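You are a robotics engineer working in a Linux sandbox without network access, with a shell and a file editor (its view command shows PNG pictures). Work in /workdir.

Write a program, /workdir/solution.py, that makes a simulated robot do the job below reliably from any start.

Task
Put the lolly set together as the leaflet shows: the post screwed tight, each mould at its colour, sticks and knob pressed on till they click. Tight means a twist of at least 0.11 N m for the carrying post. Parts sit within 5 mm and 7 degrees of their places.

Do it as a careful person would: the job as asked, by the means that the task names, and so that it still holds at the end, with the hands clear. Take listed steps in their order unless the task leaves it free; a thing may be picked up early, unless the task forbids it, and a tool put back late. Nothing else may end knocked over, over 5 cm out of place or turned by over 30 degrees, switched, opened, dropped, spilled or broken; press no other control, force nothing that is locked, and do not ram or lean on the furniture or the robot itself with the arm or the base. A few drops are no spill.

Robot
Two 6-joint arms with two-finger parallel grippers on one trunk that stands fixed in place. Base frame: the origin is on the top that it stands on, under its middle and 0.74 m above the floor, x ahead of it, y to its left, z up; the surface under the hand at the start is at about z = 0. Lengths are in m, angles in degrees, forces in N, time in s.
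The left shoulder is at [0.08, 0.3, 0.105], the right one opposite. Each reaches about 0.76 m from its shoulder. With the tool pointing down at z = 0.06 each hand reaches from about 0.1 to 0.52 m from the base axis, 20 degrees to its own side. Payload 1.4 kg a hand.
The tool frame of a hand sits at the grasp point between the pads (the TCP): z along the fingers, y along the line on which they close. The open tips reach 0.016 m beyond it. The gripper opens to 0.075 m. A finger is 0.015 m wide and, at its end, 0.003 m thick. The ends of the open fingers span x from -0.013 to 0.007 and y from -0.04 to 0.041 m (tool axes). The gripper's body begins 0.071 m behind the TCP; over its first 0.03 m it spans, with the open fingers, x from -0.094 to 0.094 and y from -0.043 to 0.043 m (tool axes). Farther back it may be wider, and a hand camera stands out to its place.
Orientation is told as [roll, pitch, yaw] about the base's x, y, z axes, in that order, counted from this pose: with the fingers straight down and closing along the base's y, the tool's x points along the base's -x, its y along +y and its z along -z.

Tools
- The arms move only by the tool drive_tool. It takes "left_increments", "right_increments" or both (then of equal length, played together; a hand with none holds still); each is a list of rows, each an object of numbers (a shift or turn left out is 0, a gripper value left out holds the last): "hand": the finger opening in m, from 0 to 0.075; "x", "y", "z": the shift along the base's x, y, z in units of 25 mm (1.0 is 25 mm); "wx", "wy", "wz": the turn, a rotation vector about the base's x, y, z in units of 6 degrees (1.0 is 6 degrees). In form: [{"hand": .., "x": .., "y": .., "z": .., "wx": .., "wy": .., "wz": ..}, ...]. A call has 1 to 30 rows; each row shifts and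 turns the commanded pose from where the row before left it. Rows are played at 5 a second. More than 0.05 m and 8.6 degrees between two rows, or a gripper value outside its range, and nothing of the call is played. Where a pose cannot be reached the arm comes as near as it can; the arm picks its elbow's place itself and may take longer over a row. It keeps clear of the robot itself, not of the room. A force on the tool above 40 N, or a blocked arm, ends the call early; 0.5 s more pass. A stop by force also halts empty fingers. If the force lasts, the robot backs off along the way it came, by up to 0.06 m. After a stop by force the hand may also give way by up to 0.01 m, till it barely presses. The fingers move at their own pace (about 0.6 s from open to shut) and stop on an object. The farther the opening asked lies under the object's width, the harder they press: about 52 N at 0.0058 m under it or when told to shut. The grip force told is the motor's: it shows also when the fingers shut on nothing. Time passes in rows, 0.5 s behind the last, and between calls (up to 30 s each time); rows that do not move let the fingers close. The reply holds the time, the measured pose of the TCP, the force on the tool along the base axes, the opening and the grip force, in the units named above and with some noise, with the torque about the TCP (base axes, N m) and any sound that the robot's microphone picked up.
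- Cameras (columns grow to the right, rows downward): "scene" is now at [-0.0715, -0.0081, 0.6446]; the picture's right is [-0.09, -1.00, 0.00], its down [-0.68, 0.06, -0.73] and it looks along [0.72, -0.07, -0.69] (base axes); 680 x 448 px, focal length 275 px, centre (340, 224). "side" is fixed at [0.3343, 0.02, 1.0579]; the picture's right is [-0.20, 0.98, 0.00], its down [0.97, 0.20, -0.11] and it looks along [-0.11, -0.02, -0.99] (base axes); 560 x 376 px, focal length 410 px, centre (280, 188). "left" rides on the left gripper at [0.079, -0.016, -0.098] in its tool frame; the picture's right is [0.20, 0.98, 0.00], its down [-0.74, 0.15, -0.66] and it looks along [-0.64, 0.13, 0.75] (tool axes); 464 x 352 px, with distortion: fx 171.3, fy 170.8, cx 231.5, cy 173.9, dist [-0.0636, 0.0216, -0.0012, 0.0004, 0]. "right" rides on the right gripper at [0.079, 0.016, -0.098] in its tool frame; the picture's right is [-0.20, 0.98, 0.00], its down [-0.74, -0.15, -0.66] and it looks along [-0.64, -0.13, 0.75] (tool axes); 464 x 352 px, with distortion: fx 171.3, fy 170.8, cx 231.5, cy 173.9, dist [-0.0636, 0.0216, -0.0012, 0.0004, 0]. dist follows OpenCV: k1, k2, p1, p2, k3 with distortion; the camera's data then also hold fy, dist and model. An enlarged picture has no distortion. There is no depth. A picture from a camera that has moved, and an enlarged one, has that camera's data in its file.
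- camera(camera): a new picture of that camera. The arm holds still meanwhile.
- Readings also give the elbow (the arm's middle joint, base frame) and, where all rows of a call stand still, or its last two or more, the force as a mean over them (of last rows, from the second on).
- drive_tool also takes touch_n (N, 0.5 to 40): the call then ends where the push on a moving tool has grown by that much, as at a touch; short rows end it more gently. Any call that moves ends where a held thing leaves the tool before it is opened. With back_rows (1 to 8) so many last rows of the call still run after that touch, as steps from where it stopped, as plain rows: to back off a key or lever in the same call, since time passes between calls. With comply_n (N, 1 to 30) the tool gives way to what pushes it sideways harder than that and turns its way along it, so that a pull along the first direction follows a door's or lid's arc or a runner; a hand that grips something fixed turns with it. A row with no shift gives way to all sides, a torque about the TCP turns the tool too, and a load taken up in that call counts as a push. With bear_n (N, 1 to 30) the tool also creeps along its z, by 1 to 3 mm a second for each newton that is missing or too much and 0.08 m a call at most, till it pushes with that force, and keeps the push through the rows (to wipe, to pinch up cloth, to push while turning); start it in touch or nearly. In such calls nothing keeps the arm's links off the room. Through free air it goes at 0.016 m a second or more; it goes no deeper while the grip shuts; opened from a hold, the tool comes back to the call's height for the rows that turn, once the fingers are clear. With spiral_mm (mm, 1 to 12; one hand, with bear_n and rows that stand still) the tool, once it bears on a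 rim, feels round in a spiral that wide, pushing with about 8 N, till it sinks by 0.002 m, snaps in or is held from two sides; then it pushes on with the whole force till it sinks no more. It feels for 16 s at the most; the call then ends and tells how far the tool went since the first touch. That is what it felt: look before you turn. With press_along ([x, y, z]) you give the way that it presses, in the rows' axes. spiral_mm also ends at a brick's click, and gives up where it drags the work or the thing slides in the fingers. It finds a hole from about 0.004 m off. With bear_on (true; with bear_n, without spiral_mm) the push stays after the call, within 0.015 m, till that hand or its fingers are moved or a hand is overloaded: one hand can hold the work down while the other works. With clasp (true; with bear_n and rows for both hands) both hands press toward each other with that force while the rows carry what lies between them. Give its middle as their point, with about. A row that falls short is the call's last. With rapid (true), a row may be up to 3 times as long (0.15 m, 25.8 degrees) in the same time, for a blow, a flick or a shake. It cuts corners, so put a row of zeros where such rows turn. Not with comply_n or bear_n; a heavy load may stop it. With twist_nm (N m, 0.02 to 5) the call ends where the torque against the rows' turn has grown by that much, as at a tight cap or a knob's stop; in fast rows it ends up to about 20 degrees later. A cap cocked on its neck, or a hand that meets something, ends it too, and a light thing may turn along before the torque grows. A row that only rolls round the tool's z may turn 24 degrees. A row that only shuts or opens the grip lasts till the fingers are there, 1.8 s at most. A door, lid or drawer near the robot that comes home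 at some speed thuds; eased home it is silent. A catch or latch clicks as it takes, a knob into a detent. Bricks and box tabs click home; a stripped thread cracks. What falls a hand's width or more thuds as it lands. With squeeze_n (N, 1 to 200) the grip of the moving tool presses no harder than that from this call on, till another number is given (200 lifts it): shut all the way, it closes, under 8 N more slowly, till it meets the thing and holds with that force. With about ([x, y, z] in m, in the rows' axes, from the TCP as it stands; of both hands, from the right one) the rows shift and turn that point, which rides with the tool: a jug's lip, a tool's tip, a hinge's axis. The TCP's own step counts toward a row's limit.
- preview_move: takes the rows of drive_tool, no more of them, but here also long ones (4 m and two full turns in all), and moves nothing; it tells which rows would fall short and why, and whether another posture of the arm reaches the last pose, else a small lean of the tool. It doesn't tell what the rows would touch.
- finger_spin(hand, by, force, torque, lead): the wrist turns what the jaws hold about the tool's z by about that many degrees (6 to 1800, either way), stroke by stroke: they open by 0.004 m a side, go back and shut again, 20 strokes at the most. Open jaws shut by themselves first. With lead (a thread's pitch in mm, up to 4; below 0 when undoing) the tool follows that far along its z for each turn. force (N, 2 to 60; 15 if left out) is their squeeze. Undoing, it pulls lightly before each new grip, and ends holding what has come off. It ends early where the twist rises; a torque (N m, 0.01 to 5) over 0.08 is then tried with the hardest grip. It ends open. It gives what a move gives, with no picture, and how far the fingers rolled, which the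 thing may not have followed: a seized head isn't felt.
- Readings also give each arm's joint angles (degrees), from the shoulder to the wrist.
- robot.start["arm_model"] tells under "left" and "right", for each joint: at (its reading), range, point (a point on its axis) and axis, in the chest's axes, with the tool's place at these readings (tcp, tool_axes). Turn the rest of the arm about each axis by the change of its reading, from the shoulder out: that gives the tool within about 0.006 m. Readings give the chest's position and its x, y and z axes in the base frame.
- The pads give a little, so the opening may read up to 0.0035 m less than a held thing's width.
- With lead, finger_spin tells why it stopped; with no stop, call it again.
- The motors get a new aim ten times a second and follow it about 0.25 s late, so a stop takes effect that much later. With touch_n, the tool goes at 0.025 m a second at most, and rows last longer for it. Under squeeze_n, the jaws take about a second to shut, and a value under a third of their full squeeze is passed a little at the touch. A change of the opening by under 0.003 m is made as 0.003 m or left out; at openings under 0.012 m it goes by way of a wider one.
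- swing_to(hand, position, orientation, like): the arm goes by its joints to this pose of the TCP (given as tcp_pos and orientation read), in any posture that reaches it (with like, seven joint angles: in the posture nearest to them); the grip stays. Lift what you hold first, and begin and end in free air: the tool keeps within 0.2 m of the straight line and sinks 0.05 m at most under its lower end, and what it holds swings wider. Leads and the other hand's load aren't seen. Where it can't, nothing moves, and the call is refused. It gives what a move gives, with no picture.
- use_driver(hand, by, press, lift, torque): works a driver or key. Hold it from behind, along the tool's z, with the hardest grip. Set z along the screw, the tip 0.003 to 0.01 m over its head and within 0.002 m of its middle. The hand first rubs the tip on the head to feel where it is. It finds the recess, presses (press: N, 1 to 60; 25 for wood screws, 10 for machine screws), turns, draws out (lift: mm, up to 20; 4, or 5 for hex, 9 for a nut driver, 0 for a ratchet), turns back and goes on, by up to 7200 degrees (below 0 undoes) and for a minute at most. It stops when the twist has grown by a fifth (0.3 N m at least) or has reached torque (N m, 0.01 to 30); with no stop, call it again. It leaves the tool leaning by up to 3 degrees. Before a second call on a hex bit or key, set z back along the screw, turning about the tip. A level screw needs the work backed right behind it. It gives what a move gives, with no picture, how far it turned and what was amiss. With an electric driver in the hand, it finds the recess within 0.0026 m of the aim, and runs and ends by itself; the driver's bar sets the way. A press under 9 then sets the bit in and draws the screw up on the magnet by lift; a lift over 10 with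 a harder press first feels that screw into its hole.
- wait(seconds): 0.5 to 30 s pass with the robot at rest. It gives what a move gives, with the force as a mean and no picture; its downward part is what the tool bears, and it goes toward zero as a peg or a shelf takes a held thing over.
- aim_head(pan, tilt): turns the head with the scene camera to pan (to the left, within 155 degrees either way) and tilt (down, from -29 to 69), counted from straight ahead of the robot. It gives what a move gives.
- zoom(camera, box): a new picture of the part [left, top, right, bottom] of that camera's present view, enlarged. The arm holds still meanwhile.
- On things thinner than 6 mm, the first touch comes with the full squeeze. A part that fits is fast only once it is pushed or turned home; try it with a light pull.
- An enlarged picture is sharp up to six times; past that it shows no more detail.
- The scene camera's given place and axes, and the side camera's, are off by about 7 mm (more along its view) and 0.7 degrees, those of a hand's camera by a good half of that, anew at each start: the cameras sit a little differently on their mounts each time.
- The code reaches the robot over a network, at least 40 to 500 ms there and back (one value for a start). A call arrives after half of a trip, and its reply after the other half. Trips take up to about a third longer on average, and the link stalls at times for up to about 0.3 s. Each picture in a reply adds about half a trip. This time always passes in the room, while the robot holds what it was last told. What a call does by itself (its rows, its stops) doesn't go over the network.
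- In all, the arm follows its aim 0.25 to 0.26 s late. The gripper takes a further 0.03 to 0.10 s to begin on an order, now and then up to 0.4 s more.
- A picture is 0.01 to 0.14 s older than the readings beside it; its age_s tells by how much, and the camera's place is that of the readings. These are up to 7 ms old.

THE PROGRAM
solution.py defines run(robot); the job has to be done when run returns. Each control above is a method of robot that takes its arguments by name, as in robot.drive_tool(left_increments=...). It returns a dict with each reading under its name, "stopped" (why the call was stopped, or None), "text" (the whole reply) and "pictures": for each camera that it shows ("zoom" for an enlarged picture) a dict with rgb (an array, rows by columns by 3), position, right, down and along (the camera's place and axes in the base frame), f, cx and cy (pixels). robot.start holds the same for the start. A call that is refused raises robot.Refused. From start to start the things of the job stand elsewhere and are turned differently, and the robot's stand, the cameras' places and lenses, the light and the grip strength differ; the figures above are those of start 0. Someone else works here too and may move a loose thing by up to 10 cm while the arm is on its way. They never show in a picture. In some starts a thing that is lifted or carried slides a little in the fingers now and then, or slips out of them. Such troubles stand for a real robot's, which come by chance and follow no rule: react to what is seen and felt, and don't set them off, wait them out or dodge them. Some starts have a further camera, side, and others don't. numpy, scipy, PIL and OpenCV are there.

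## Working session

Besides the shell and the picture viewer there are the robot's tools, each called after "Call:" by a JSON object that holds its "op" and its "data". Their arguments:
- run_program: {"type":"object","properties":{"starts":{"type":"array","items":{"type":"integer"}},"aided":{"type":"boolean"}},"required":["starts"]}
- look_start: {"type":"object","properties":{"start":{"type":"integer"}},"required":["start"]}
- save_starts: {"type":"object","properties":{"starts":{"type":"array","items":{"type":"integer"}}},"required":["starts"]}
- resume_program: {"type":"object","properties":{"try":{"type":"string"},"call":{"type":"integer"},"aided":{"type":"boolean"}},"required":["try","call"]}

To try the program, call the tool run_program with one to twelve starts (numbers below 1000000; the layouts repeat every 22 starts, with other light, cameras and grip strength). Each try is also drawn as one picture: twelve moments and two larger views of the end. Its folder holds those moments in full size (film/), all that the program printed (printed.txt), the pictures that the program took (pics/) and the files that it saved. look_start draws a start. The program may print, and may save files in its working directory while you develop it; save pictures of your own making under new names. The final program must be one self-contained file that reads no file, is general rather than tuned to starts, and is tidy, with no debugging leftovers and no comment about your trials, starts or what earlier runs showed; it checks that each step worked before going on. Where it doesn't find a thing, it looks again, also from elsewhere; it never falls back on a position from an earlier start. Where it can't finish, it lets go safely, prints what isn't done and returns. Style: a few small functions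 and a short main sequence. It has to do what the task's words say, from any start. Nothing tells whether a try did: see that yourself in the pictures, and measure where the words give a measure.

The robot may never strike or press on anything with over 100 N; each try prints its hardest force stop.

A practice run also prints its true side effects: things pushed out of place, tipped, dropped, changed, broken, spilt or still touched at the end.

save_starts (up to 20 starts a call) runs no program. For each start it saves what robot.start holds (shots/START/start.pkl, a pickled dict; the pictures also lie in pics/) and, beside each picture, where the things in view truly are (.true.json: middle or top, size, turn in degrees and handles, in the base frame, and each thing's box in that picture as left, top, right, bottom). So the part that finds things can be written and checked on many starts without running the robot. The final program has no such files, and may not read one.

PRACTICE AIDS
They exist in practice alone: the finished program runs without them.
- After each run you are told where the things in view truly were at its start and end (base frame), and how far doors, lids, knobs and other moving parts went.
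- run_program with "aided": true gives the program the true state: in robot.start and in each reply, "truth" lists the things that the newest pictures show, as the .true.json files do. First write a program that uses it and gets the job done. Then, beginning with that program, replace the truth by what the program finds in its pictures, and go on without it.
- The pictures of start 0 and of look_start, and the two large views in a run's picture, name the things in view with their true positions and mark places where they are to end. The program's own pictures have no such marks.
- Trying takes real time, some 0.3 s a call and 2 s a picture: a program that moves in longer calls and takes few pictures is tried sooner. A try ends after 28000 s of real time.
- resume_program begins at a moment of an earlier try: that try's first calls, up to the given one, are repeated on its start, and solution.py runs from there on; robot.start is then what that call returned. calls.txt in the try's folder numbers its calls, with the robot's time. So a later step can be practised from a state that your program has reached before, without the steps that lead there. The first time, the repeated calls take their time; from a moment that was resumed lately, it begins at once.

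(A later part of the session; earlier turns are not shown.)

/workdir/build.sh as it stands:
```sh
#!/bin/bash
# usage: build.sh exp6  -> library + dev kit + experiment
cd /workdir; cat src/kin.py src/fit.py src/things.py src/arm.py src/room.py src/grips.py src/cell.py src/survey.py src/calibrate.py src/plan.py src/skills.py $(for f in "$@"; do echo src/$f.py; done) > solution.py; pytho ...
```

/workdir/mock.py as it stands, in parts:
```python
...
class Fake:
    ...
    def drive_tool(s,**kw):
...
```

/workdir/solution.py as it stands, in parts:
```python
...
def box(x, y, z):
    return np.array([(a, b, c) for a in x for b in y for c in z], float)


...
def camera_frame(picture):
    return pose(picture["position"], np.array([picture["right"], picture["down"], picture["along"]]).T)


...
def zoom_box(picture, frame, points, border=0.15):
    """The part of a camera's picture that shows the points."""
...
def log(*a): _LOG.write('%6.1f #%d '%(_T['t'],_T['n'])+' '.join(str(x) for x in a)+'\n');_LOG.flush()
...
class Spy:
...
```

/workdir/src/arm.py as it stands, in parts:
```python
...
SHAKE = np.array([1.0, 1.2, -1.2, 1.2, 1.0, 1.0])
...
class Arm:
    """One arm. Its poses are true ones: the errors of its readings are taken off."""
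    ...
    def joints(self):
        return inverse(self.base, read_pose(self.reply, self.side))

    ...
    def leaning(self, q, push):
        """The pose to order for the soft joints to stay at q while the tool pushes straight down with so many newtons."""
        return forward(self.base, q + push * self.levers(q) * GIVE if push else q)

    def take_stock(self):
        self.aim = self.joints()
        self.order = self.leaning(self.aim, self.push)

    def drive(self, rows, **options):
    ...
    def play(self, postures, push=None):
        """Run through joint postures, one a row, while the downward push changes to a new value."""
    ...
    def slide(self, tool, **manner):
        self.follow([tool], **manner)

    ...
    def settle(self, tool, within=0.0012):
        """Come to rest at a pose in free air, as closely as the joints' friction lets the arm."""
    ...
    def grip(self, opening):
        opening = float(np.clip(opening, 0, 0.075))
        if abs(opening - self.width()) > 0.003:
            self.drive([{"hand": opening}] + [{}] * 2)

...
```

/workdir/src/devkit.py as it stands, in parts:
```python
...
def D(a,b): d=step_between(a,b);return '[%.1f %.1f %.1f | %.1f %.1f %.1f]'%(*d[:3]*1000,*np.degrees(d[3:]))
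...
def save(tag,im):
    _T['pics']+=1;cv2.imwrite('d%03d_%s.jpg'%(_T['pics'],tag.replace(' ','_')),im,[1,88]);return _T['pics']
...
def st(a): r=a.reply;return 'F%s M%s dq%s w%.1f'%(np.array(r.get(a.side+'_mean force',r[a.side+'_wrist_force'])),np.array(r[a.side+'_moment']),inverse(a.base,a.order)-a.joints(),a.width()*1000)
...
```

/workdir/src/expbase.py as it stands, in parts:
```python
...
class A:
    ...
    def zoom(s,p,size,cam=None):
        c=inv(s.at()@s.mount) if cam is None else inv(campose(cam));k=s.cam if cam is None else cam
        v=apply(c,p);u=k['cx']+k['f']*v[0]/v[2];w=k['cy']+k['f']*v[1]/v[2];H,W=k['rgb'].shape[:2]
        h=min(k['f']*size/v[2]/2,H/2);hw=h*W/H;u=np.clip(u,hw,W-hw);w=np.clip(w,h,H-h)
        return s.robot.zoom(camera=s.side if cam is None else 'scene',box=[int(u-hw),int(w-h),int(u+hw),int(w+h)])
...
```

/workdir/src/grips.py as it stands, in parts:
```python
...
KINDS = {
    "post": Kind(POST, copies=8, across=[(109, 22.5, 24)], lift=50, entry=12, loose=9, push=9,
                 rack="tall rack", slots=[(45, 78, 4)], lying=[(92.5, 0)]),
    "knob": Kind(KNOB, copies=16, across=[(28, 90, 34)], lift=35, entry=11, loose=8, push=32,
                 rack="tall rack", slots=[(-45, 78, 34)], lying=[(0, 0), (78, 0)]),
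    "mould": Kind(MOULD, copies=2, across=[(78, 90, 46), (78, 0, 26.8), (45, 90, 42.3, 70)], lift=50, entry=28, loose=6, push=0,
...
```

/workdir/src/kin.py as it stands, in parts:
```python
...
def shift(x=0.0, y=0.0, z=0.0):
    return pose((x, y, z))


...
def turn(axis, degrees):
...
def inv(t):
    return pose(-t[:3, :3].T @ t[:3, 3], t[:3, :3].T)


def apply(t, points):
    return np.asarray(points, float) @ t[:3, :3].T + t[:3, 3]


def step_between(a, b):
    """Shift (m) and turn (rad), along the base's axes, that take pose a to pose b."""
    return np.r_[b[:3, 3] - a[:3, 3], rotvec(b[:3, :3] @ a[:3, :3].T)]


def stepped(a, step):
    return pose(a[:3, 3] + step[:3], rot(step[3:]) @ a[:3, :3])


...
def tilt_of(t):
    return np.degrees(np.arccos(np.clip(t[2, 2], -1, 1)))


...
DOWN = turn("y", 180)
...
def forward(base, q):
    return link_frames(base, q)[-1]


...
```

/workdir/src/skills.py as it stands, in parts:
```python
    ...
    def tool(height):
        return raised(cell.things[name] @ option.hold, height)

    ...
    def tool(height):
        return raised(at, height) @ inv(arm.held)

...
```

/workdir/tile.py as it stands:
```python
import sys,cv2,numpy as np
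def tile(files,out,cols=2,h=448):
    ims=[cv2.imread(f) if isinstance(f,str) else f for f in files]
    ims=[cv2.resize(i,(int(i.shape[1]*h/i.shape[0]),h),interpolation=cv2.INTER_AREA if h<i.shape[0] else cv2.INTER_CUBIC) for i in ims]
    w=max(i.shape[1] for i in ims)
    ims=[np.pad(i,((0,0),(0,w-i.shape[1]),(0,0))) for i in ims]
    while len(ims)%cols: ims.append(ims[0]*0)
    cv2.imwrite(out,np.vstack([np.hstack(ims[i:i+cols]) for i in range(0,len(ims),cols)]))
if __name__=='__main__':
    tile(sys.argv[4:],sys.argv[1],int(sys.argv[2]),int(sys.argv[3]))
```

View /tmp/t.png

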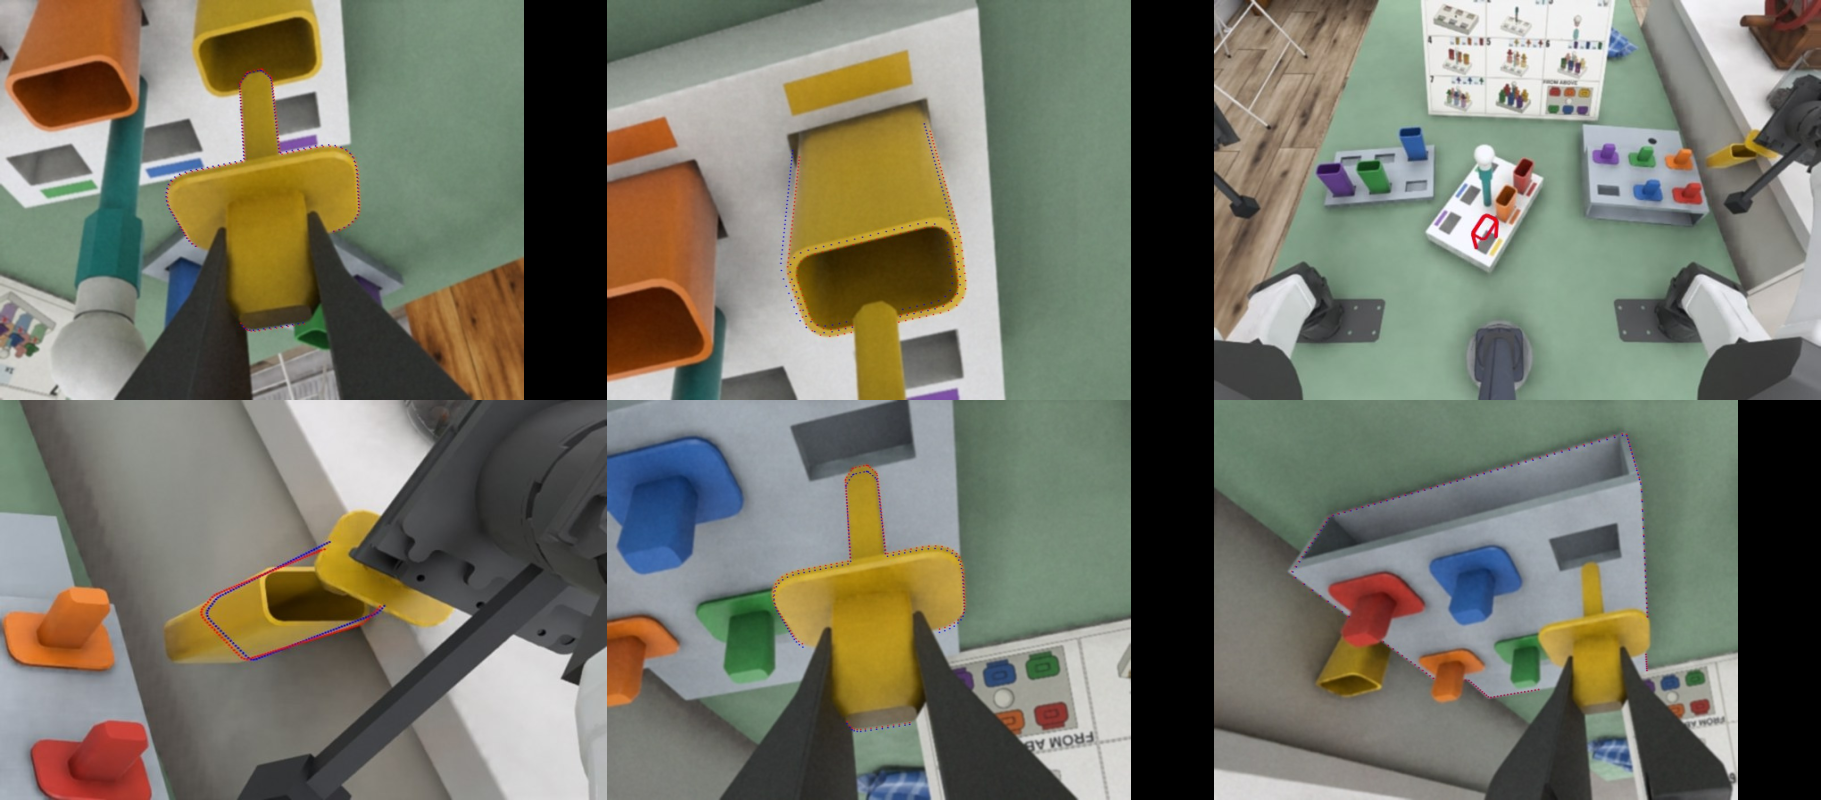

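```bash
cd /workdir && ls runs/020_start10/pics | awk '$0>="495" && $0<="518"' | grep png | tr '\n' ' '; ls runs/020_start10/film; python3 - <<'E'
from PIL import Image
import glob
f=sorted(glob.glob('/workdir/runs/020_start10/pics/*png'));print(len(f),f[55:70])
E
```

```text
498_zoom.png 501_zoom.png 508_zoom.png 509_zoom.png 515_zoom.png 516_zoom.png 00_0s.png
01_37s.png
02_88s.png
03_131s.png
04_219s.png
05_309s.png
06_475s.png
07_653s.png
08_807s.png
09_952s.png
10_1174s.png
11_1310s.png
130 ['/workdir/runs/020_start10/pics/155_zoom.png', '/workdir/runs/020_start10/pics/161_zoom.png', '/workdir/runs/020_start10/pics/162_zoom.png', '/workdir/runs/020_start10/pics/175_zoom.png', '/workdir/runs/020_start10/pics/185_zoom.png', '/workdir/runs/020_start10/pics/188_zoom.png', '/workdir/runs/020_start10/pics/332_zoom.png', '/workdir/runs/020_start10/pics/333_zoom.png', '/workdir/runs/020_start10/pics/340_zoom.png', '/workdir/runs/020_start10/pics/343_zoom.png', '/workdir/runs/020_start10/pics/349_zoom.png', '/workdir/runs/020_start10/pics/350_zoom.png', '/workdir/runs/020_start10/pics/356_zoom.png', '/workdir/runs/020_start10/pics/357_zoom.png', '/workdir/runs/020_start10/pics/380_zoom.png']
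```

```bash
cd /workdir && python3 - <<'E'
from PIL import Image
import numpy as np
im=Image.open('runs/020_start10/pics/515_zoom.png').convert('RGB');print(im.size)
import glob
print([f[-12:] for f in sorted(glob.glob('runs/020_start10/pics/5[01]*png'))])
a=Image.open(glob.glob('runs/020_start10/d064*')[0]).crop((150,130,560,330)).resize((1230,600),Image.BICUBIC)
a.save('/tmp/t.png')
E
```

```text
(464, 354)
['501_zoom.png', '508_zoom.png', '509_zoom.png', '515_zoom.png', '516_zoom.png']
```

View /tmp/t.png

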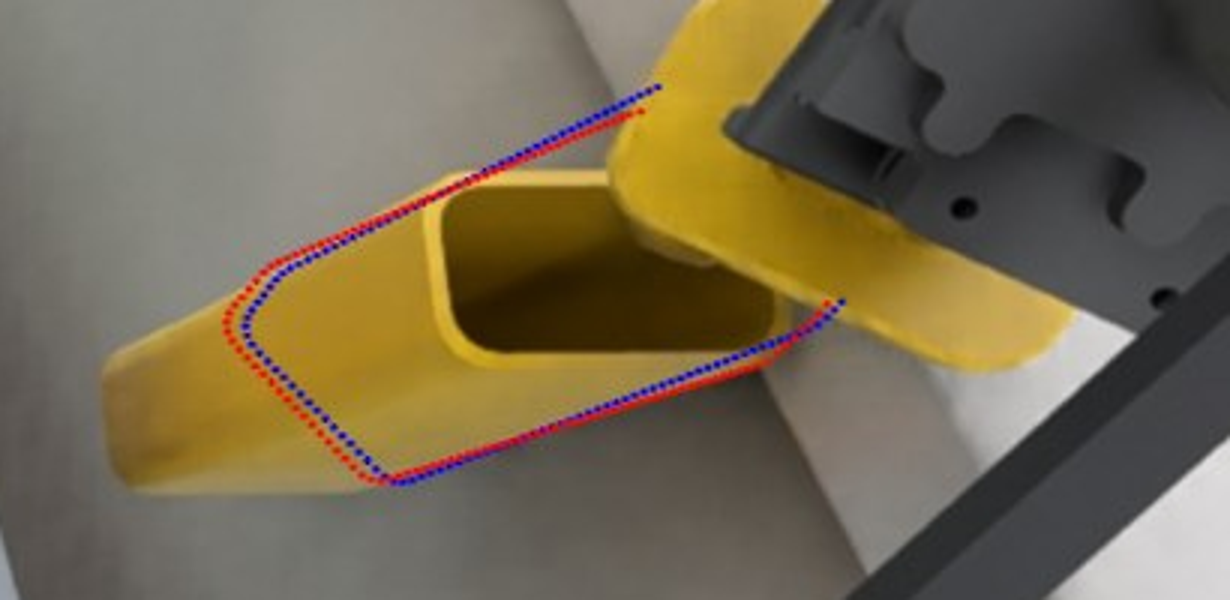

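```bash
cd /workdir && python3 - <<'E'
import os;os.chdir('/tmp')
src=''.join(open('/workdir/src/%s.py'%n).read() for n in 'kin fit things arm room grips'.split())
exec(src)
np.set_printoptions(precision=1,suppress=True)
for d4 in (0,3.6):
  t=forward(shift(.06,-.3),np.array([-35,-45,125,40+d4,0,0.]))
  g=[g for g in KINDS['stick'].grips if abs(tilt_of(g.tools[0]@DOWN)-20)<1 and g.width>.02][0]
  for h in g.tools:
    s=t@inv(h);print(t[:3,3]*1000,s[:3,3]*1000,apply(s,[0,0,-.056])*1000,tilt_of(s))
E
grep -n "yellow mould" runs/020_start10/log.txt | tail -12 | cut -c1-220; sed -n 495,520p runs/020_start10/calls.txt | cut -c1-150
```

```text
[ 265.  -443.6  235.1] [ 279.5 -453.7  216.9] [ 309.  -474.4  174. ] 39.99999999999999
[ 265.  -443.6  235.1] [ 279.5 -453.7  216.9] [ 309.  -474.4  174. ] 39.99999999999999
[ 256.6 -437.6  223.7] [ 270.1 -447.1  204.4] [ 297.4 -466.2  159.3] 36.4
[ 256.6 -437.6  223.7] [ 270.1 -447.1  204.4] [ 297.4 -466.2  159.3] 36.4
377:1239.7 #548 > FETCH  yellow mould
378:1239.7 #548 > BEST_STATION  [yellow mould]
379:1239.7 #548 > TAKE  yellow mould right tilt20 w27 cost0.9
390:1258.3 #557 > FETCH  yellow mould
391:1258.3 #557 > BEST_STATION  [yellow mould]
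392:1258.3 #557 > TAKE  yellow mould right tilt20 w27 cost0.9
403:1278.3 #567 > FETCH  yellow mould
404:1278.3 #567 > BEST_STATION  [yellow mould]
405:1278.3 #567 > TAKE  yellow mould right tilt20 w27 cost0.9
416:1298.7 #577 > FETCH  yellow mould
417:1298.7 #577 > BEST_STATION  [yellow mould]
418:1298.7 #577 > TAKE  yellow mould right tilt20 w27 cost0.9
495 1110.2 s zoom
496 1110.6 s zoom
497 1113.2 s drive_tool
498 1117.8 s drive_tool
499 1120.8 s drive_tool
500 1123.7 s drive_tool
501 1127.2 s drive_tool
502 1129.5 s drive_tool
503 1131.9 s drive_tool
504 1133.2 s drive_tool
505 1138.5 s drive_tool
506 1140.2 s drive_tool
507 1143.8 s drive_tool
508 1147.4 s drive_tool
509 1147.6 s zoom
510 1148.5 s zoom
511 1148.9 s zoom
512 1149.3 s zoom
513 1150.2 s zoom
514 1158.2 s drive_tool
515 1161.0 s drive_tool
516 1163.9 s drive_tool
517 1164.1 s zoom
518 1164.4 s zoom
519 1166.9 s drive_tool
520 1171.4 s drive_tool
```

```bash
cd /workdir && cat > src/exp12.py <<'E'
def run(robot):
    robot=Spy(robot)
    lens=robot.camera(camera='scene')['pictures']['scene']
    def shots(tag):
        b=zoom_box(lens,camera_frame(lens),box((.15,.22),(0,.06),(0.02,.15)),0)
        r=robot.zoom(camera='scene',box=b);save(tag+'scene',r['pictures']['zoom']['rgb'][:,:,::-1])
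        log(tag,[(t['name'],t['centre'],t['yaw'],t['tilt']) for t in r['truth'] if 'yellow' in t['name']])
        r=robot.camera(camera='right');save(tag+'right',r['pictures']['right']['rgb'][:,:,::-1])
    def mv(rows):
        r=robot.drive_tool(right_increments=rows+[{}]*2);log(r['right_tcp_pos'],r['right_wrist_force'],r['right_moment'],r['right_width'])
    shots('stuck')
    for k in range(5):
        mv([{'z':.15}]*5);shots('up%d'%k)
E
./build.sh devkit exp12 && tail -3 solution.py
```

```text
    shots('stuck')
    for k in range(5):
        mv([{'z':.15}]*5);shots('up%d'%k)
```

Call:
{"op": "resume_program", "data": {"try": "020_start10", "call": 503, "aided": true}}

```text
start 10: the program ran to its end; ended at 1147 s after 18 calls; force stops 0; side effects: ls stick yellow is still touched; picture: runs/021_start10/film.png
truly, at the start (base frame, m): lolly stand middle [0.391, 0.044, 0.023], turned 180.0 degrees; red lolly mould middle [0.398, 0.26, 0.049], turned -84.0 degrees; orange lolly mould middle [0.325, 0.178, 0.049], turned -84.0 degrees; yellow lolly mould middle [0.39, 0.333, 0.049], turned -84.0 degrees; green lolly mould middle [0.318, 0.252, 0.049], turned -84.0 degrees; blue lolly mould middle [0.405, 0.186, 0.049], turned -84.0 degrees; purple lolly mould middle [0.311, 0.325, 0.049], turned -84.0 degrees; carrying post middle [0.434, -0.341, 0.072], turned -95.0 degrees; ball knob middle [0.443, -0.253, 0.056], turned -95.0 degrees; red lolly stick middle [0.269, -0.356, 0.056], turned -95.0 degrees; orange lolly stick middle [0.349, -0.364, 0.056], turned -95.0 degrees; yellow lolly stick middle [0.283, -0.209, 0.056], turned -95.0 degrees; green lolly stick middle [0.356, -0.29, 0.056], turned -95.0 degrees; blue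 lolly stick middle [0.276, -0.283, 0.056], turned -95.0 degrees; purple lolly stick middle [0.363, -0.216, 0.056], turned -95.0 degrees; tall drainer middle [0.361, -0.29, 0.032], turned -95.0 degrees
truly, at the end (base frame, m): lolly stand middle [0.27, 0.024, 0.023], turned 151.0 degrees; red lolly mould middle [0.313, -0.045, 0.05], turned -29.0 degrees; orange lolly mould middle [0.251, -0.012, 0.05], turned -29.0 degrees; yellow lolly mould middle [0.184, 0.018, 0.126], turned 151.0 degrees; green lolly mould middle [0.318, 0.252, 0.049], turned -84.0 degrees; blue lolly mould middle [0.404, 0.186, 0.049], turned -84.0 degrees; purple lolly mould middle [0.31, 0.325, 0.049], turned -84.0 degrees; carrying post middle [0.27, 0.024, 0.102], turned -69.0 degrees; ball knob middle [0.27, 0.024, 0.182], turned -32.0 degrees; red lolly stick middle [0.269, -0.356, 0.056], turned -95.0 degrees; orange lolly stick middle [0.349, -0.364, 0.056], turned -95.0 degrees; yellow lolly stick middle [0.185, 0.019, 0.173], turned -29.0 degrees; green lolly stick middle [0.355, -0.29, 0.056], turned -95.0 degrees; blue lolly stick middle [0.276, -0.283, 0.056], turned -95.0 degrees; purple lolly stick middle [0.362, -0.216, 0.056], turned -95.0 degrees; low drainer middle [0.357, 0.255, 0.007], turned -84.0 degrees
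```

```bash
cd /workdir; cut -c1-220 runs/021_start10/log.txt; python3 tile.py /tmp/t.png 4 330 runs/021_start10/d00[1-8]* runs/021_start10/d01[12]*
```

```text
   0.0 #2 stuck [('yellow lolly mould', [0.188, 0.027, 0.05], 151.0, 0), ('yellow lolly stick', [0.187, 0.026, 0.097], -29.0, 2)]
1134.9 #4 [0.175, 0.0407, 0.1416] [-0.8, -2.4, -2.3] [0.1, -0.03, -0.02] 0.0222
1134.9 #5 up0 [('yellow lolly mould', [0.187, 0.024, 0.051], 151.0, 1), ('yellow lolly stick', [0.187, 0.024, 0.098], -29.0, 0)]
1137.7 #7 [0.175, 0.0404, 0.1594] [-0.2, -1.3, -1.2] [0.08, -0.03, 0.02] 0.0222
1137.7 #8 up1 [('yellow lolly mould', [0.187, 0.024, 0.07], 151.0, 1), ('yellow lolly stick', [0.187, 0.024, 0.116], -29.0, 0)]
1140.4 #10 [0.1734, 0.0349, 0.1765] [-0.7, -1.5, -1.3] [0.03, -0.03, 0.02] 0.0222
1140.4 #11 up2 [('yellow lolly mould', [0.184, 0.017, 0.087], 151.0, 2), ('yellow lolly stick', [0.184, 0.018, 0.133], -29.0, 1)]
1143.1 #13 [0.1745, 0.0356, 0.1964] [-0.2, -2.2, -2.2] [0.02, 0.01, 0.0] 0.0222
1143.1 #14 up3 [('yellow lolly mould', [0.185, 0.018, 0.107], 151.0, 2), ('yellow lolly stick', [0.185, 0.019, 0.153], -29.0, 1)]
1145.9 #16 [0.1744, 0.0355, 0.2157] [0.1, -2.2, -2.2] [0.03, 0.01, 0.03] 0.0222
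1145.9 #17 up4 [('yellow lolly mould', [0.184, 0.018, 0.126], 151.0, 2), ('yellow lolly stick', [0.185, 0.019, 0.173], -29.0, 1)]
```

View /tmp/t.png

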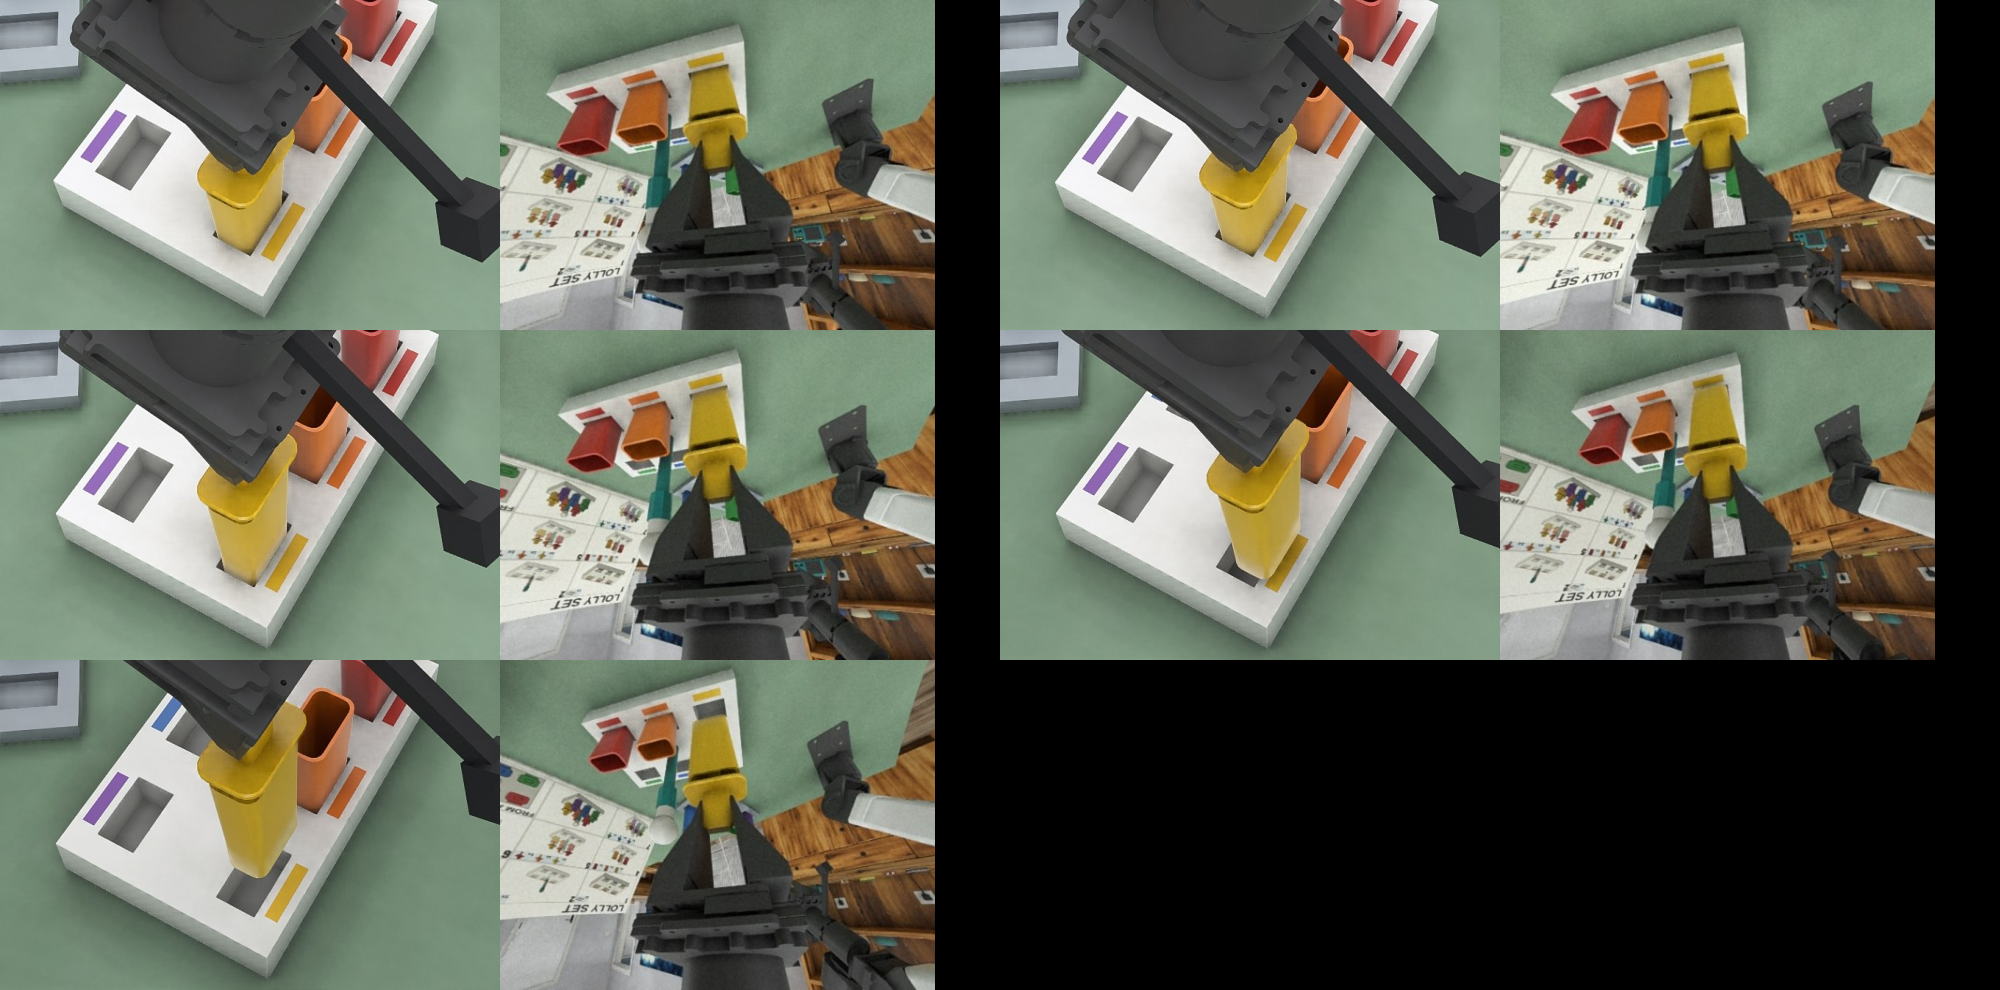

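```bash
cd /workdir && cat > src/exp12.py <<'E'
def run(robot):
    robot=Spy(robot)
    pic=robot.camera(camera='right')['pictures']
    robot.start=dict(robot.start,pictures=pic)
    arm=Arm(robot,'right');arm.push=7;arm.take_stock()
    def tr():
        r=robot.camera(camera='right');log([(t['name'],t['centre'],t['yaw'],t['tilt']) for t in r['truth'] if 'yellow' in t['name']])
    t0=arm.tool()
    def ramp(peak):
        q=arm.joints();rows=[]
        pushes=np.r_[np.linspace(arm.push,peak,6)[1:],[peak]*4,np.linspace(peak,3,6)[1:],3,3]
        for k,p in enumerate(pushes):
            step=step_between(arm.order,arm.leaning(q+SHAKE*.6*(-1)**k*(k<len(pushes)-1),p));v=np.r_[step[:3]/.025,np.degrees(step[3:])/6]
            rows.append(dict(zip(("x", "y", "z", "wx", "wy", "wz"), v.tolist())));arm.order=stepped(arm.order,step)
        arm.push=3;arm.aim=q
        try: arm.drive(rows)
        except Trouble as e: log(e)
        log('peak',peak,D(t0,arm.tool()),st(arm));tr()
    for peak in (8,11,14,17,20,24,28,34):
        ramp(peak)
E
./build.sh devkit exp12
```

```text
(no output)
```

Call:
{"op": "resume_program", "data": {"try": "020_start10", "call": 503, "aided": true}}

```text
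start 10: the program ran to its end; ended at 1166 s after 17 calls; force stops 0; side effects: ls stick yellow is still touched; picture: runs/022_start10/film.png
truly, at the start (base frame, m): lolly stand middle [0.391, 0.044, 0.023], turned 180.0 degrees; red lolly mould middle [0.398, 0.26, 0.049], turned -84.0 degrees; orange lolly mould middle [0.325, 0.178, 0.049], turned -84.0 degrees; yellow lolly mould middle [0.39, 0.333, 0.049], turned -84.0 degrees; green lolly mould middle [0.318, 0.252, 0.049], turned -84.0 degrees; blue lolly mould middle [0.405, 0.186, 0.049], turned -84.0 degrees; purple lolly mould middle [0.311, 0.325, 0.049], turned -84.0 degrees; carrying post middle [0.434, -0.341, 0.072], turned -95.0 degrees; ball knob middle [0.443, -0.253, 0.056], turned -95.0 degrees; red lolly stick middle [0.269, -0.356, 0.056], turned -95.0 degrees; orange lolly stick middle [0.349, -0.364, 0.056], turned -95.0 degrees; yellow lolly stick middle [0.283, -0.209, 0.056], turned -95.0 degrees; green lolly stick middle [0.356, -0.29, 0.056], turned -95.0 degrees; blue lolly stick middle [0.276, -0.283, 0.056], turned -95.0 degrees; purple lolly stick middle [0.363, -0.216, 0.056], turned -95.0 degrees; tall drainer middle [0.361, -0.29, 0.032], turned -95.0 degrees
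truly, at the end (base frame, m): lolly stand middle [0.271, 0.026, 0.023], turned 151.0 degrees; red lolly mould middle [0.314, -0.044, 0.05], turned -30.0 degrees; orange lolly mould middle [0.251, -0.01, 0.05], turned -29.0 degrees; yellow lolly mould middle [0.188, 0.027, 0.05], turned 151.0 degrees; green lolly mould middle [0.318, 0.252, 0.049], turned -84.0 degrees; blue lolly mould middle [0.404, 0.186, 0.049], turned -84.0 degrees; purple lolly mould middle [0.31, 0.325, 0.049], turned -84.0 degrees; carrying post middle [0.271, 0.026, 0.102], turned -70.0 degrees; ball knob middle [0.271, 0.026, 0.182], turned -33.0 degrees; red lolly stick middle [0.269, -0.356, 0.056], turned -95.0 degrees; orange lolly stick middle [0.349, -0.364, 0.056], turned -95.0 degrees; yellow lolly stick middle [0.189, 0.027, 0.085], turned -29.0 degrees; green lolly stick middle [0.355, -0.29, 0.056], turned -95.0 degrees; blue lolly stick middle [0.276, -0.283, 0.056], turned -95.0 degrees; purple lolly stick middle [0.362, -0.216, 0.056], turned -95.0 degrees; low drainer middle [0.357, 0.255, 0.007], turned -84.0 degrees
```

```bash
cd /workdir; sed 's/  */ /g' runs/022_start10/log.txt | cut -c1-200
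```

```text
1136.1 #2 peak 8 [0.7 1.3 -5.5 | -0.4 0.0 -0.1] F[-0.5 -3.3 -1.3] M[-0.03 -0.03 -0.02] dq[-0.02 0.07 0.31 1.86 -0.13 -0.08] w22.2
1136.1 #3 [('yellow lolly mould', [0.188, 0.027, 0.05], 151.0, 0), ('yellow lolly stick', [0.188, 0.026, 0.091], -29.0, 1)]
1140.4 #4 REPLY drive_tool None {'heard': 'snap'}
1140.4 #4 peak 11 [1.5 1.6 -10.5 | -0.8 0.2 -0.0] F[0. 1.1 3.4] M[-0.15 0.04 -0.06] dq[0.09 0.28 0.2 1.76 0.05 0.12] w22.2
1140.4 #5 [('yellow lolly mould', [0.188, 0.027, 0.05], 151.0, 0), ('yellow lolly stick', [0.188, 0.026, 0.086], -29.0, 1)]
1144.6 #6 peak 14 [1.0 1.9 -11.0 | -1.0 0.2 -0.1] F[-0.2 -1.7 3.1] M[-0.12 0.06 -0.02] dq[-0.13 0.54 0.89 0.97 -0.12 -0.16] w22.2
1144.6 #7 [('yellow lolly mould', [0.188, 0.027, 0.05], 151.0, 1), ('yellow lolly stick', [0.188, 0.026, 0.086], -29.0, 1)]
1148.8 #8 peak 17 [1.0 2.4 -11.2 | -1.1 0.3 0.1] F[ 0. -0.9 4.2] M[-0.17 0.07 -0.03] dq[0.04 0.58 0.87 1.06 0.17 0.09] w22.2
1148.8 #9 [('yellow lolly mould', [0.188, 0.027, 0.05], 151.0, 0), ('yellow lolly stick', [0.188, 0.026, 0.085], -29.0, 0)]
1153.0 #10 peak 20 [1.4 2.6 -11.3 | -1.2 0.3 0.0] F[-0.5 -0.9 5.6] M[-0.15 0.09 -0.03] dq[ 0.01 0.59 0.9 0.99 -0.07 -0.02] w22.2
1153.0 #11 [('yellow lolly mould', [0.188, 0.027, 0.05], 151.0, 0), ('yellow lolly stick', [0.188, 0.027, 0.085], -29.0, 0)]
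1157.2 #12 peak 24 [1.6 2.3 -11.2 | -1.2 0.3 -0.0] F[-1.3 -0.1 4. ] M[-0.18 0.09 -0.05] dq[ 0.09 0.82 0.65 1.12 0.1 -0.04] w22.2
1157.2 #13 [('yellow lolly mould', [0.188, 0.027, 0.05], 151.0, 0), ('yellow lolly stick', [0.188, 0.027, 0.085], -29.0, 0)]
1161.5 #14 peak 28 [1.5 2.6 -11.2 | -1.3 0.4 0.1] F[ 0. -0.4 4.7] M[-0.15 0.06 -0.03] dq[-0.01 0.62 0.88 0.98 0.06 0.04] w22.2
1161.5 #15 [('yellow lolly mould', [0.188, 0.027, 0.05], 151.0, 0), ('yellow lolly stick', [0.188, 0.027, 0.085], -29.0, 0)]
1165.7 #16 peak 34 [1.7 3.2 -11.2 | -1.4 0.5 0.1] F[-0.8 -1.2 5. ] M[-0.13 0.06 0.06] dq[ 0.02 0.45 1.1 0.83 0.05 -0.03] w22.2
1165.7 #17 [('yellow lolly mould', [0.188, 0.027, 0.05], 151.0, 0), ('yellow lolly stick', [0.189, 0.027, 0.085], -29.0, 0)]
```

```bash
cd /workdir && python3 - <<'E'
s=open('src/exp12.py').read()
s=s.replace("""    for peak in (8,11,14,17,20,24,28,34):
        ramp(peak)
""","""    ramp(14)
    arm.play([arm.joints()]*3,push=0);arm.grip(.04)
    t=arm.tool()@turn('y',-33)
    if tilt_of(t@DOWN)<40: t=arm.tool()@turn('y',33)
    arm.slide(t,shake=1);arm.settle(t);arm.grip(0);log('tilt',tilt_of(t@DOWN),arm.joints());t0=arm.tool()
    for peak in (12,20,27,34):
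        ramp(peak)
""")
open('src/exp12.py','w').write(s)
E
./build.sh devkit exp12; grep -n "FREE_HAND right:knob" -A4 runs/020_start2/log.txt | sed 's/  */ /g' | cut -c1-170
```

```text
(no output)
```

Call:
{"op": "resume_program", "data": {"try": "020_start10", "call": 503, "aided": true}}

```text
start 10: the program ran to its end; ended at 1165 s after 18 calls; force stops 0; side effects: ls stick yellow is still touched; picture: runs/023_start10/film.png
truly, at the start (base frame, m): lolly stand middle [0.391, 0.044, 0.023], turned 180.0 degrees; red lolly mould middle [0.398, 0.26, 0.049], turned -84.0 degrees; orange lolly mould middle [0.325, 0.178, 0.049], turned -84.0 degrees; yellow lolly mould middle [0.39, 0.333, 0.049], turned -84.0 degrees; green lolly mould middle [0.318, 0.252, 0.049], turned -84.0 degrees; blue lolly mould middle [0.405, 0.186, 0.049], turned -84.0 degrees; purple lolly mould middle [0.311, 0.325, 0.049], turned -84.0 degrees; carrying post middle [0.434, -0.341, 0.072], turned -95.0 degrees; ball knob middle [0.443, -0.253, 0.056], turned -95.0 degrees; red lolly stick middle [0.269, -0.356, 0.056], turned -95.0 degrees; orange lolly stick middle [0.349, -0.364, 0.056], turned -95.0 degrees; yellow lolly stick middle [0.283, -0.209, 0.056], turned -95.0 degrees; green lolly stick middle [0.356, -0.29, 0.056], turned -95.0 degrees; blue lolly stick middle [0.276, -0.283, 0.056], turned -95.0 degrees; purple lolly stick middle [0.363, -0.216, 0.056], turned -95.0 degrees; tall drainer middle [0.361, -0.29, 0.032], turned -95.0 degrees
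truly, at the end (base frame, m): lolly stand middle [0.27, 0.027, 0.023], turned 150.0 degrees; red lolly mould middle [0.313, -0.043, 0.05], turned -30.0 degrees; orange lolly mould middle [0.25, -0.008, 0.05], turned -30.0 degrees; yellow lolly mould middle [0.188, 0.028, 0.05], turned 150.0 degrees; green lolly mould middle [0.318, 0.252, 0.049], turned -84.0 degrees; blue lolly mould middle [0.404, 0.186, 0.049], turned -84.0 degrees; purple lolly mould middle [0.31, 0.325, 0.049], turned -84.0 degrees; carrying post middle [0.27, 0.027, 0.102], turned -70.0 degrees; ball knob middle [0.27, 0.027, 0.182], turned -33.0 degrees; red lolly stick middle [0.269, -0.356, 0.056], turned -95.0 degrees; orange lolly stick middle [0.349, -0.364, 0.056], turned -95.0 degrees; yellow lolly stick middle [0.188, 0.028, 0.086], turned -30.0 degrees; green lolly stick middle [0.355, -0.29, 0.056], turned -95.0 degrees; blue lolly stick middle [0.276, -0.283, 0.056], turned -95.0 degrees; purple lolly stick middle [0.362, -0.216, 0.056], turned -95.0 degrees; low drainer middle [0.357, 0.255, 0.007], turned -84.0 degrees
```

```bash
cd /workdir; sed 's/  */ /g' runs/023_start10/log.txt | cut -c1-200
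```

```text
1136.1 #2 REPLY drive_tool None {'heard': 'snap'}
1136.1 #2 peak 14 [0.8 1.9 -10.4 | -1.0 0.2 -0.2] F[ 0.3 -0.9 -0.7] M[-0.06 -0.04 -0.02] dq[-0.06 -0.6 0.09 2.14 -0.2 -0.26] w22.2
1136.1 #3 [('yellow lolly mould', [0.188, 0.026, 0.05], 151.0, 1), ('yellow lolly stick', [0.188, 0.026, 0.086], -30.0, 1)]
1155.5 #10 tilt 60.339147715864755 [ 74.8 -17.24 136.47 0.6 10.31 8.34]
1159.4 #11 peak 12 [-0.3 -0.7 -2.2 | -0.5 0.2 0.1] F[ 0.6 -0.4 2.4] M[-0.1 -0.03 -0.01] dq[ 0.06 0.59 0.94 2.97 -0.04 0.02] w21.5
1159.4 #12 [('yellow lolly mould', [0.188, 0.028, 0.05], 150.0, 0), ('yellow lolly stick', [0.188, 0.028, 0.086], -30.0, 0)]
1163.6 #13 peak 20 [-0.5 -0.9 -2.3 | -0.7 0.2 0.3] F[-0.8 -1. 1.4] M[ 0.01 -0.03 -0.02] dq[0.07 0.76 1.09 2.95 0.03 0.11] w21.3
1163.6 #14 [('yellow lolly mould', [0.188, 0.028, 0.05], 150.0, 0), ('yellow lolly stick', [0.188, 0.028, 0.086], -30.0, 0)]
1163.6 #14 the right arm refused a move: row 1 steps farther than a row can; nothing moved
1163.6 #14 peak 27 [-0.5 -0.9 -2.3 | -0.7 0.2 0.3] F[-0.8 -1. 1.4] M[ 0.01 -0.03 -0.02] dq[ 0. 0. 0. -0. 0. 0.] w21.3
1163.6 #15 [('yellow lolly mould', [0.188, 0.028, 0.05], 150.0, 0), ('yellow lolly stick', [0.188, 0.028, 0.086], -30.0, 0)]
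1163.6 #15 the right arm refused a move: row 1 steps farther than a row can; nothing moved
1163.6 #15 peak 34 [-0.5 -0.9 -2.3 | -0.7 0.2 0.3] F[-0.8 -1. 1.4] M[ 0.01 -0.03 -0.02] dq[ 0. 0. 0. -0. 0. 0.] w21.3
1163.6 #16 [('yellow lolly mould', [0.188, 0.028, 0.05], 150.0, 0), ('yellow lolly stick', [0.188, 0.028, 0.086], -30.0, 0)]
```

```bash
cd /workdir && sed -i 's/np.linspace(arm.push,peak,6)/np.linspace(arm.push,peak,10)/; s/np.linspace(peak,3,6)/np.linspace(peak,3,10)/; s/(12,20,27,34)/(20,27,34)/' src/exp12.py && ./build.sh devkit exp12; grep -n "FREE_HAND.*right:knob" -A4 runs/020_start2/log.txt | sed 's/  */ /g' | cut -c1-170
```

```text
201: 679.5 #330 > FREE_HAND right:knob
202- 686.1 #332 slid r z270 [-0.4 -0.7 -1.0 | 0.2 -0.1 0.0] F[-0.4 1.2 1.3] M[-0.06 -0.01 0. ] dq[ 0.11 0.47 -0.78 0.53 0.2 0.02] w32.5 push 0
203- 686.1 #332 route r 1 0.0s [-35. -45. 125. 40. 0. 0.]
204- 691.2 #335 fit locate 1.8s stand pic 35 share 1.00 n 509/509 moved [0.1 -0.0 -0.0 | 0.0 0.0 0.1] vs truth [1.2 10.0 -0.0 | 0.0 0.0 0.1]
205- 691.2 #337 seated 1 fast 1 errors
--
221: 726.5 #351 > FREE_HAND right:knob
222- 733.1 #353 slid r z270 [-0.1 1.5 0.6 | 0.3 -0.4 0.2] F[-2. -1.1 -2.1] M[ 0.01 -0.02 -0.02] dq[-0.21 0.2 -0.32 0.62 -0.04 0.03] w32.5 push 0
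223- 733.1 #353 route r 1 0.0s [-35. -45. 125. 40. 0. 0.]
224- 738.2 #356 fit locate 2.0s stand pic 38 share 1.00 n 509/509 moved [0.2 -0.1 -0.0 | 0.0 -0.0 0.0] vs truth [1.6 10.3 -0.0 | 0.0 -0.1 0.1]
225- 738.2 #358 seated 1 fast 1 errors
--
241: 773.8 #372 > FREE_HAND right:knob
242- 780.4 #374 slid r z269 [-0.4 -0.2 0.8 | 0.1 -0.1 0.2] F[-0.3 -0.1 0.1] M[ 0. -0.03 0. ] dq[ 0.03 0.11 0.05 -0.06 0.18 0.15] w32.5 push 0
243- 780.4 #374 route r 1 0.0s [-35. -45. 125. 40. 0. 0.]
244- 785.5 #377 fit locate 2.0s stand pic 41 share 1.00 n 509/509 moved [0.2 -0.1 -0.0 | 0.0 -0.0 0.0] vs truth [1.6 10.4 -0.0 | 0.0 -0.0 0.1]
245- 785.5 #379 seated 1 fast 1 errors
--
261: 815.2 #391 > FREE_HAND right:knob
262- 821.7 #393 slid r z269 [-0.3 -0.9 -0.1 | 0.1 -0.1 0.1] F[-0.9 -0.9 -3.2] M[0.04 0. 0.03] dq[ 0.12 0.28 -0.32 0.14 0.17 0.14] w32.5 push 0
263- 821.7 #393 route r 1 0.0s [-35. -45. 125. 40. 0. 0.]
264- 826.6 #396 fit locate 1.9s stand pic 44 share 1.00 n 509/509 moved [0.1 -0.1 -0.0 | -0.0 -0.0 -0.1] vs truth [1.0 9.8 -0.0 | -0.0 -0.0 0.1]
265- 826.6 #398 seated 1 fast 1 errors
```

Call:
{"op": "resume_program", "data": {"try": "020_start10", "call": 503, "aided": true}}

```text
start 10: the program ran to its end; ended at 1166 s after 15 calls; force stops 0; side effects: ls stick yellow is still touched; picture: runs/024_start10/film.png
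truly, at the start (base frame, m): lolly stand middle [0.391, 0.044, 0.023], turned 180.0 degrees; red lolly mould middle [0.398, 0.26, 0.049], turned -84.0 degrees; orange lolly mould middle [0.325, 0.178, 0.049], turned -84.0 degrees; yellow lolly mould middle [0.39, 0.333, 0.049], turned -84.0 degrees; green lolly mould middle [0.318, 0.252, 0.049], turned -84.0 degrees; blue lolly mould middle [0.405, 0.186, 0.049], turned -84.0 degrees; purple lolly mould middle [0.311, 0.325, 0.049], turned -84.0 degrees; carrying post middle [0.434, -0.341, 0.072], turned -95.0 degrees; ball knob middle [0.443, -0.253, 0.056], turned -95.0 degrees; red lolly stick middle [0.269, -0.356, 0.056], turned -95.0 degrees; orange lolly stick middle [0.349, -0.364, 0.056], turned -95.0 degrees; yellow lolly stick middle [0.283, -0.209, 0.056], turned -95.0 degrees; green lolly stick middle [0.356, -0.29, 0.056], turned -95.0 degrees; blue lolly stick middle [0.276, -0.283, 0.056], turned -95.0 degrees; purple lolly stick middle [0.363, -0.216, 0.056], turned -95.0 degrees; tall drainer middle [0.361, -0.29, 0.032], turned -95.0 degrees
truly, at the end (base frame, m): lolly stand middle [0.275, 0.042, 0.023], turned 147.0 degrees; red lolly mould middle [0.314, -0.03, 0.05], turned -33.0 degrees; orange lolly mould middle [0.253, 0.008, 0.05], turned -33.0 degrees; yellow lolly mould middle [0.192, 0.047, 0.05], turned 149.0 degrees; green lolly mould middle [0.318, 0.252, 0.049], turned -84.0 degrees; blue lolly mould middle [0.404, 0.186, 0.049], turned -84.0 degrees; purple lolly mould middle [0.31, 0.325, 0.049], turned -84.0 degrees; carrying post middle [0.275, 0.042, 0.102], turned -73.0 degrees; ball knob middle [0.275, 0.042, 0.182], turned -36.0 degrees; red lolly stick middle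 [0.269, -0.356, 0.056], turned -95.0 degrees; orange lolly stick middle [0.349, -0.364, 0.056], turned -95.0 degrees; yellow lolly stick middle [0.192, 0.046, 0.086], turned -31.0 degrees; green lolly stick middle [0.355, -0.29, 0.056], turned -95.0 degrees; blue lolly stick middle [0.276, -0.283, 0.056], turned -95.0 degrees; purple lolly stick middle [0.362, -0.216, 0.056], turned -95.0 degrees; low drainer middle [0.357, 0.255, 0.007], turned -84.0 degrees
```

```bash
cd /workdir; sed 's/  */ /g' runs/024_start10/log.txt | cut -c1-200
```

```text
1137.7 #2 REPLY drive_tool None {'heard': 'snap'}
1137.7 #2 peak 14 [1.1 1.8 -10.4 | -1.0 0.2 -0.2] F[0.6 0.4 0.7] M[-0.09 0.01 -0.04] dq[-0.05 -0.61 0.11 2.12 -0.25 -0.15] w22.2
1137.7 #3 [('yellow lolly mould', [0.188, 0.026, 0.05], 151.0, 1), ('yellow lolly stick', [0.188, 0.026, 0.086], -29.0, 1)]
1154.1 #9 tilt 60.63310693727069 [ 74.97 -16.92 136.67 -0.19 10.52 8.3 ]
1159.6 #10 peak 20 [-0.6 -0.8 -1.0 | -0.1 0.0 -0.1] F[-0.4 0.8 3.5] M[-0.04 0.05 -0.04] dq[-0.14 0.88 0.73 3.28 -0.43 -0.13] w21.9
1159.6 #11 [('yellow lolly mould', [0.191, 0.034, 0.05], 149.0, 0), ('yellow lolly stick', [0.191, 0.034, 0.085], -32.0, 0)]
1162.7 #12 REPLY drive_tool stopped in row 9 (right hand): the arm was blocked; the commanded pose is now the measured one {'right hand out of reach, approached as far as the arm can': "row 8 (row 8: 
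1162.7 #12 the right arm was held up: stopped in row 9 (right hand): the arm was blocked; the commanded pose is now the measured one
1162.7 #12 peak 27 [-1.5 4.6 -0.3 | 1.4 0.0 0.4] F[ 0.4 -1.4 4.4] M[-0.25 -0.04 -0.03] dq[0. 0. 0. 0. 0. 0.] w21.9
1162.7 #13 [('yellow lolly mould', [0.191, 0.041, 0.05], 149.0, 2), ('yellow lolly stick', [0.191, 0.039, 0.086], -31.0, 2)]
1165.5 #14 REPLY drive_tool stopped in row 7 (right hand): the arm was blocked; the commanded pose is now the measured one {'right hand out of reach, approached as far as the arm can': "row 6 (row 6: 
1165.5 #14 the right arm was held up: stopped in row 7 (right hand): the arm was blocked; the commanded pose is now the measured one
1165.5 #14 peak 34 [-0.9 10.6 -0.3 | 1.9 -0.2 0.6] F[ 0.4 -1.3 3.6] M[-0.32 -0.05 -0.02] dq[0. 0. 0. 0. 0. 0.] w21.9
1165.5 #15 [('yellow lolly mould', [0.192, 0.047, 0.05], 149.0, 2), ('yellow lolly stick', [0.192, 0.046, 0.086], -31.0, 2)]
```

```bash
cd /workdir && grep "out of reach" runs/024_start10/log.txt | cut -c150-700
```

```text
h, approached as far as the arm can': "row 8 (row 8: the arm would meet the robot's body; short by 0.012 m and 2.0 degrees)"}
h, approached as far as the arm can': "row 6 (row 6: the arm would meet the robot's body; short by 0.011 m and 2.0 degrees)"}
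```

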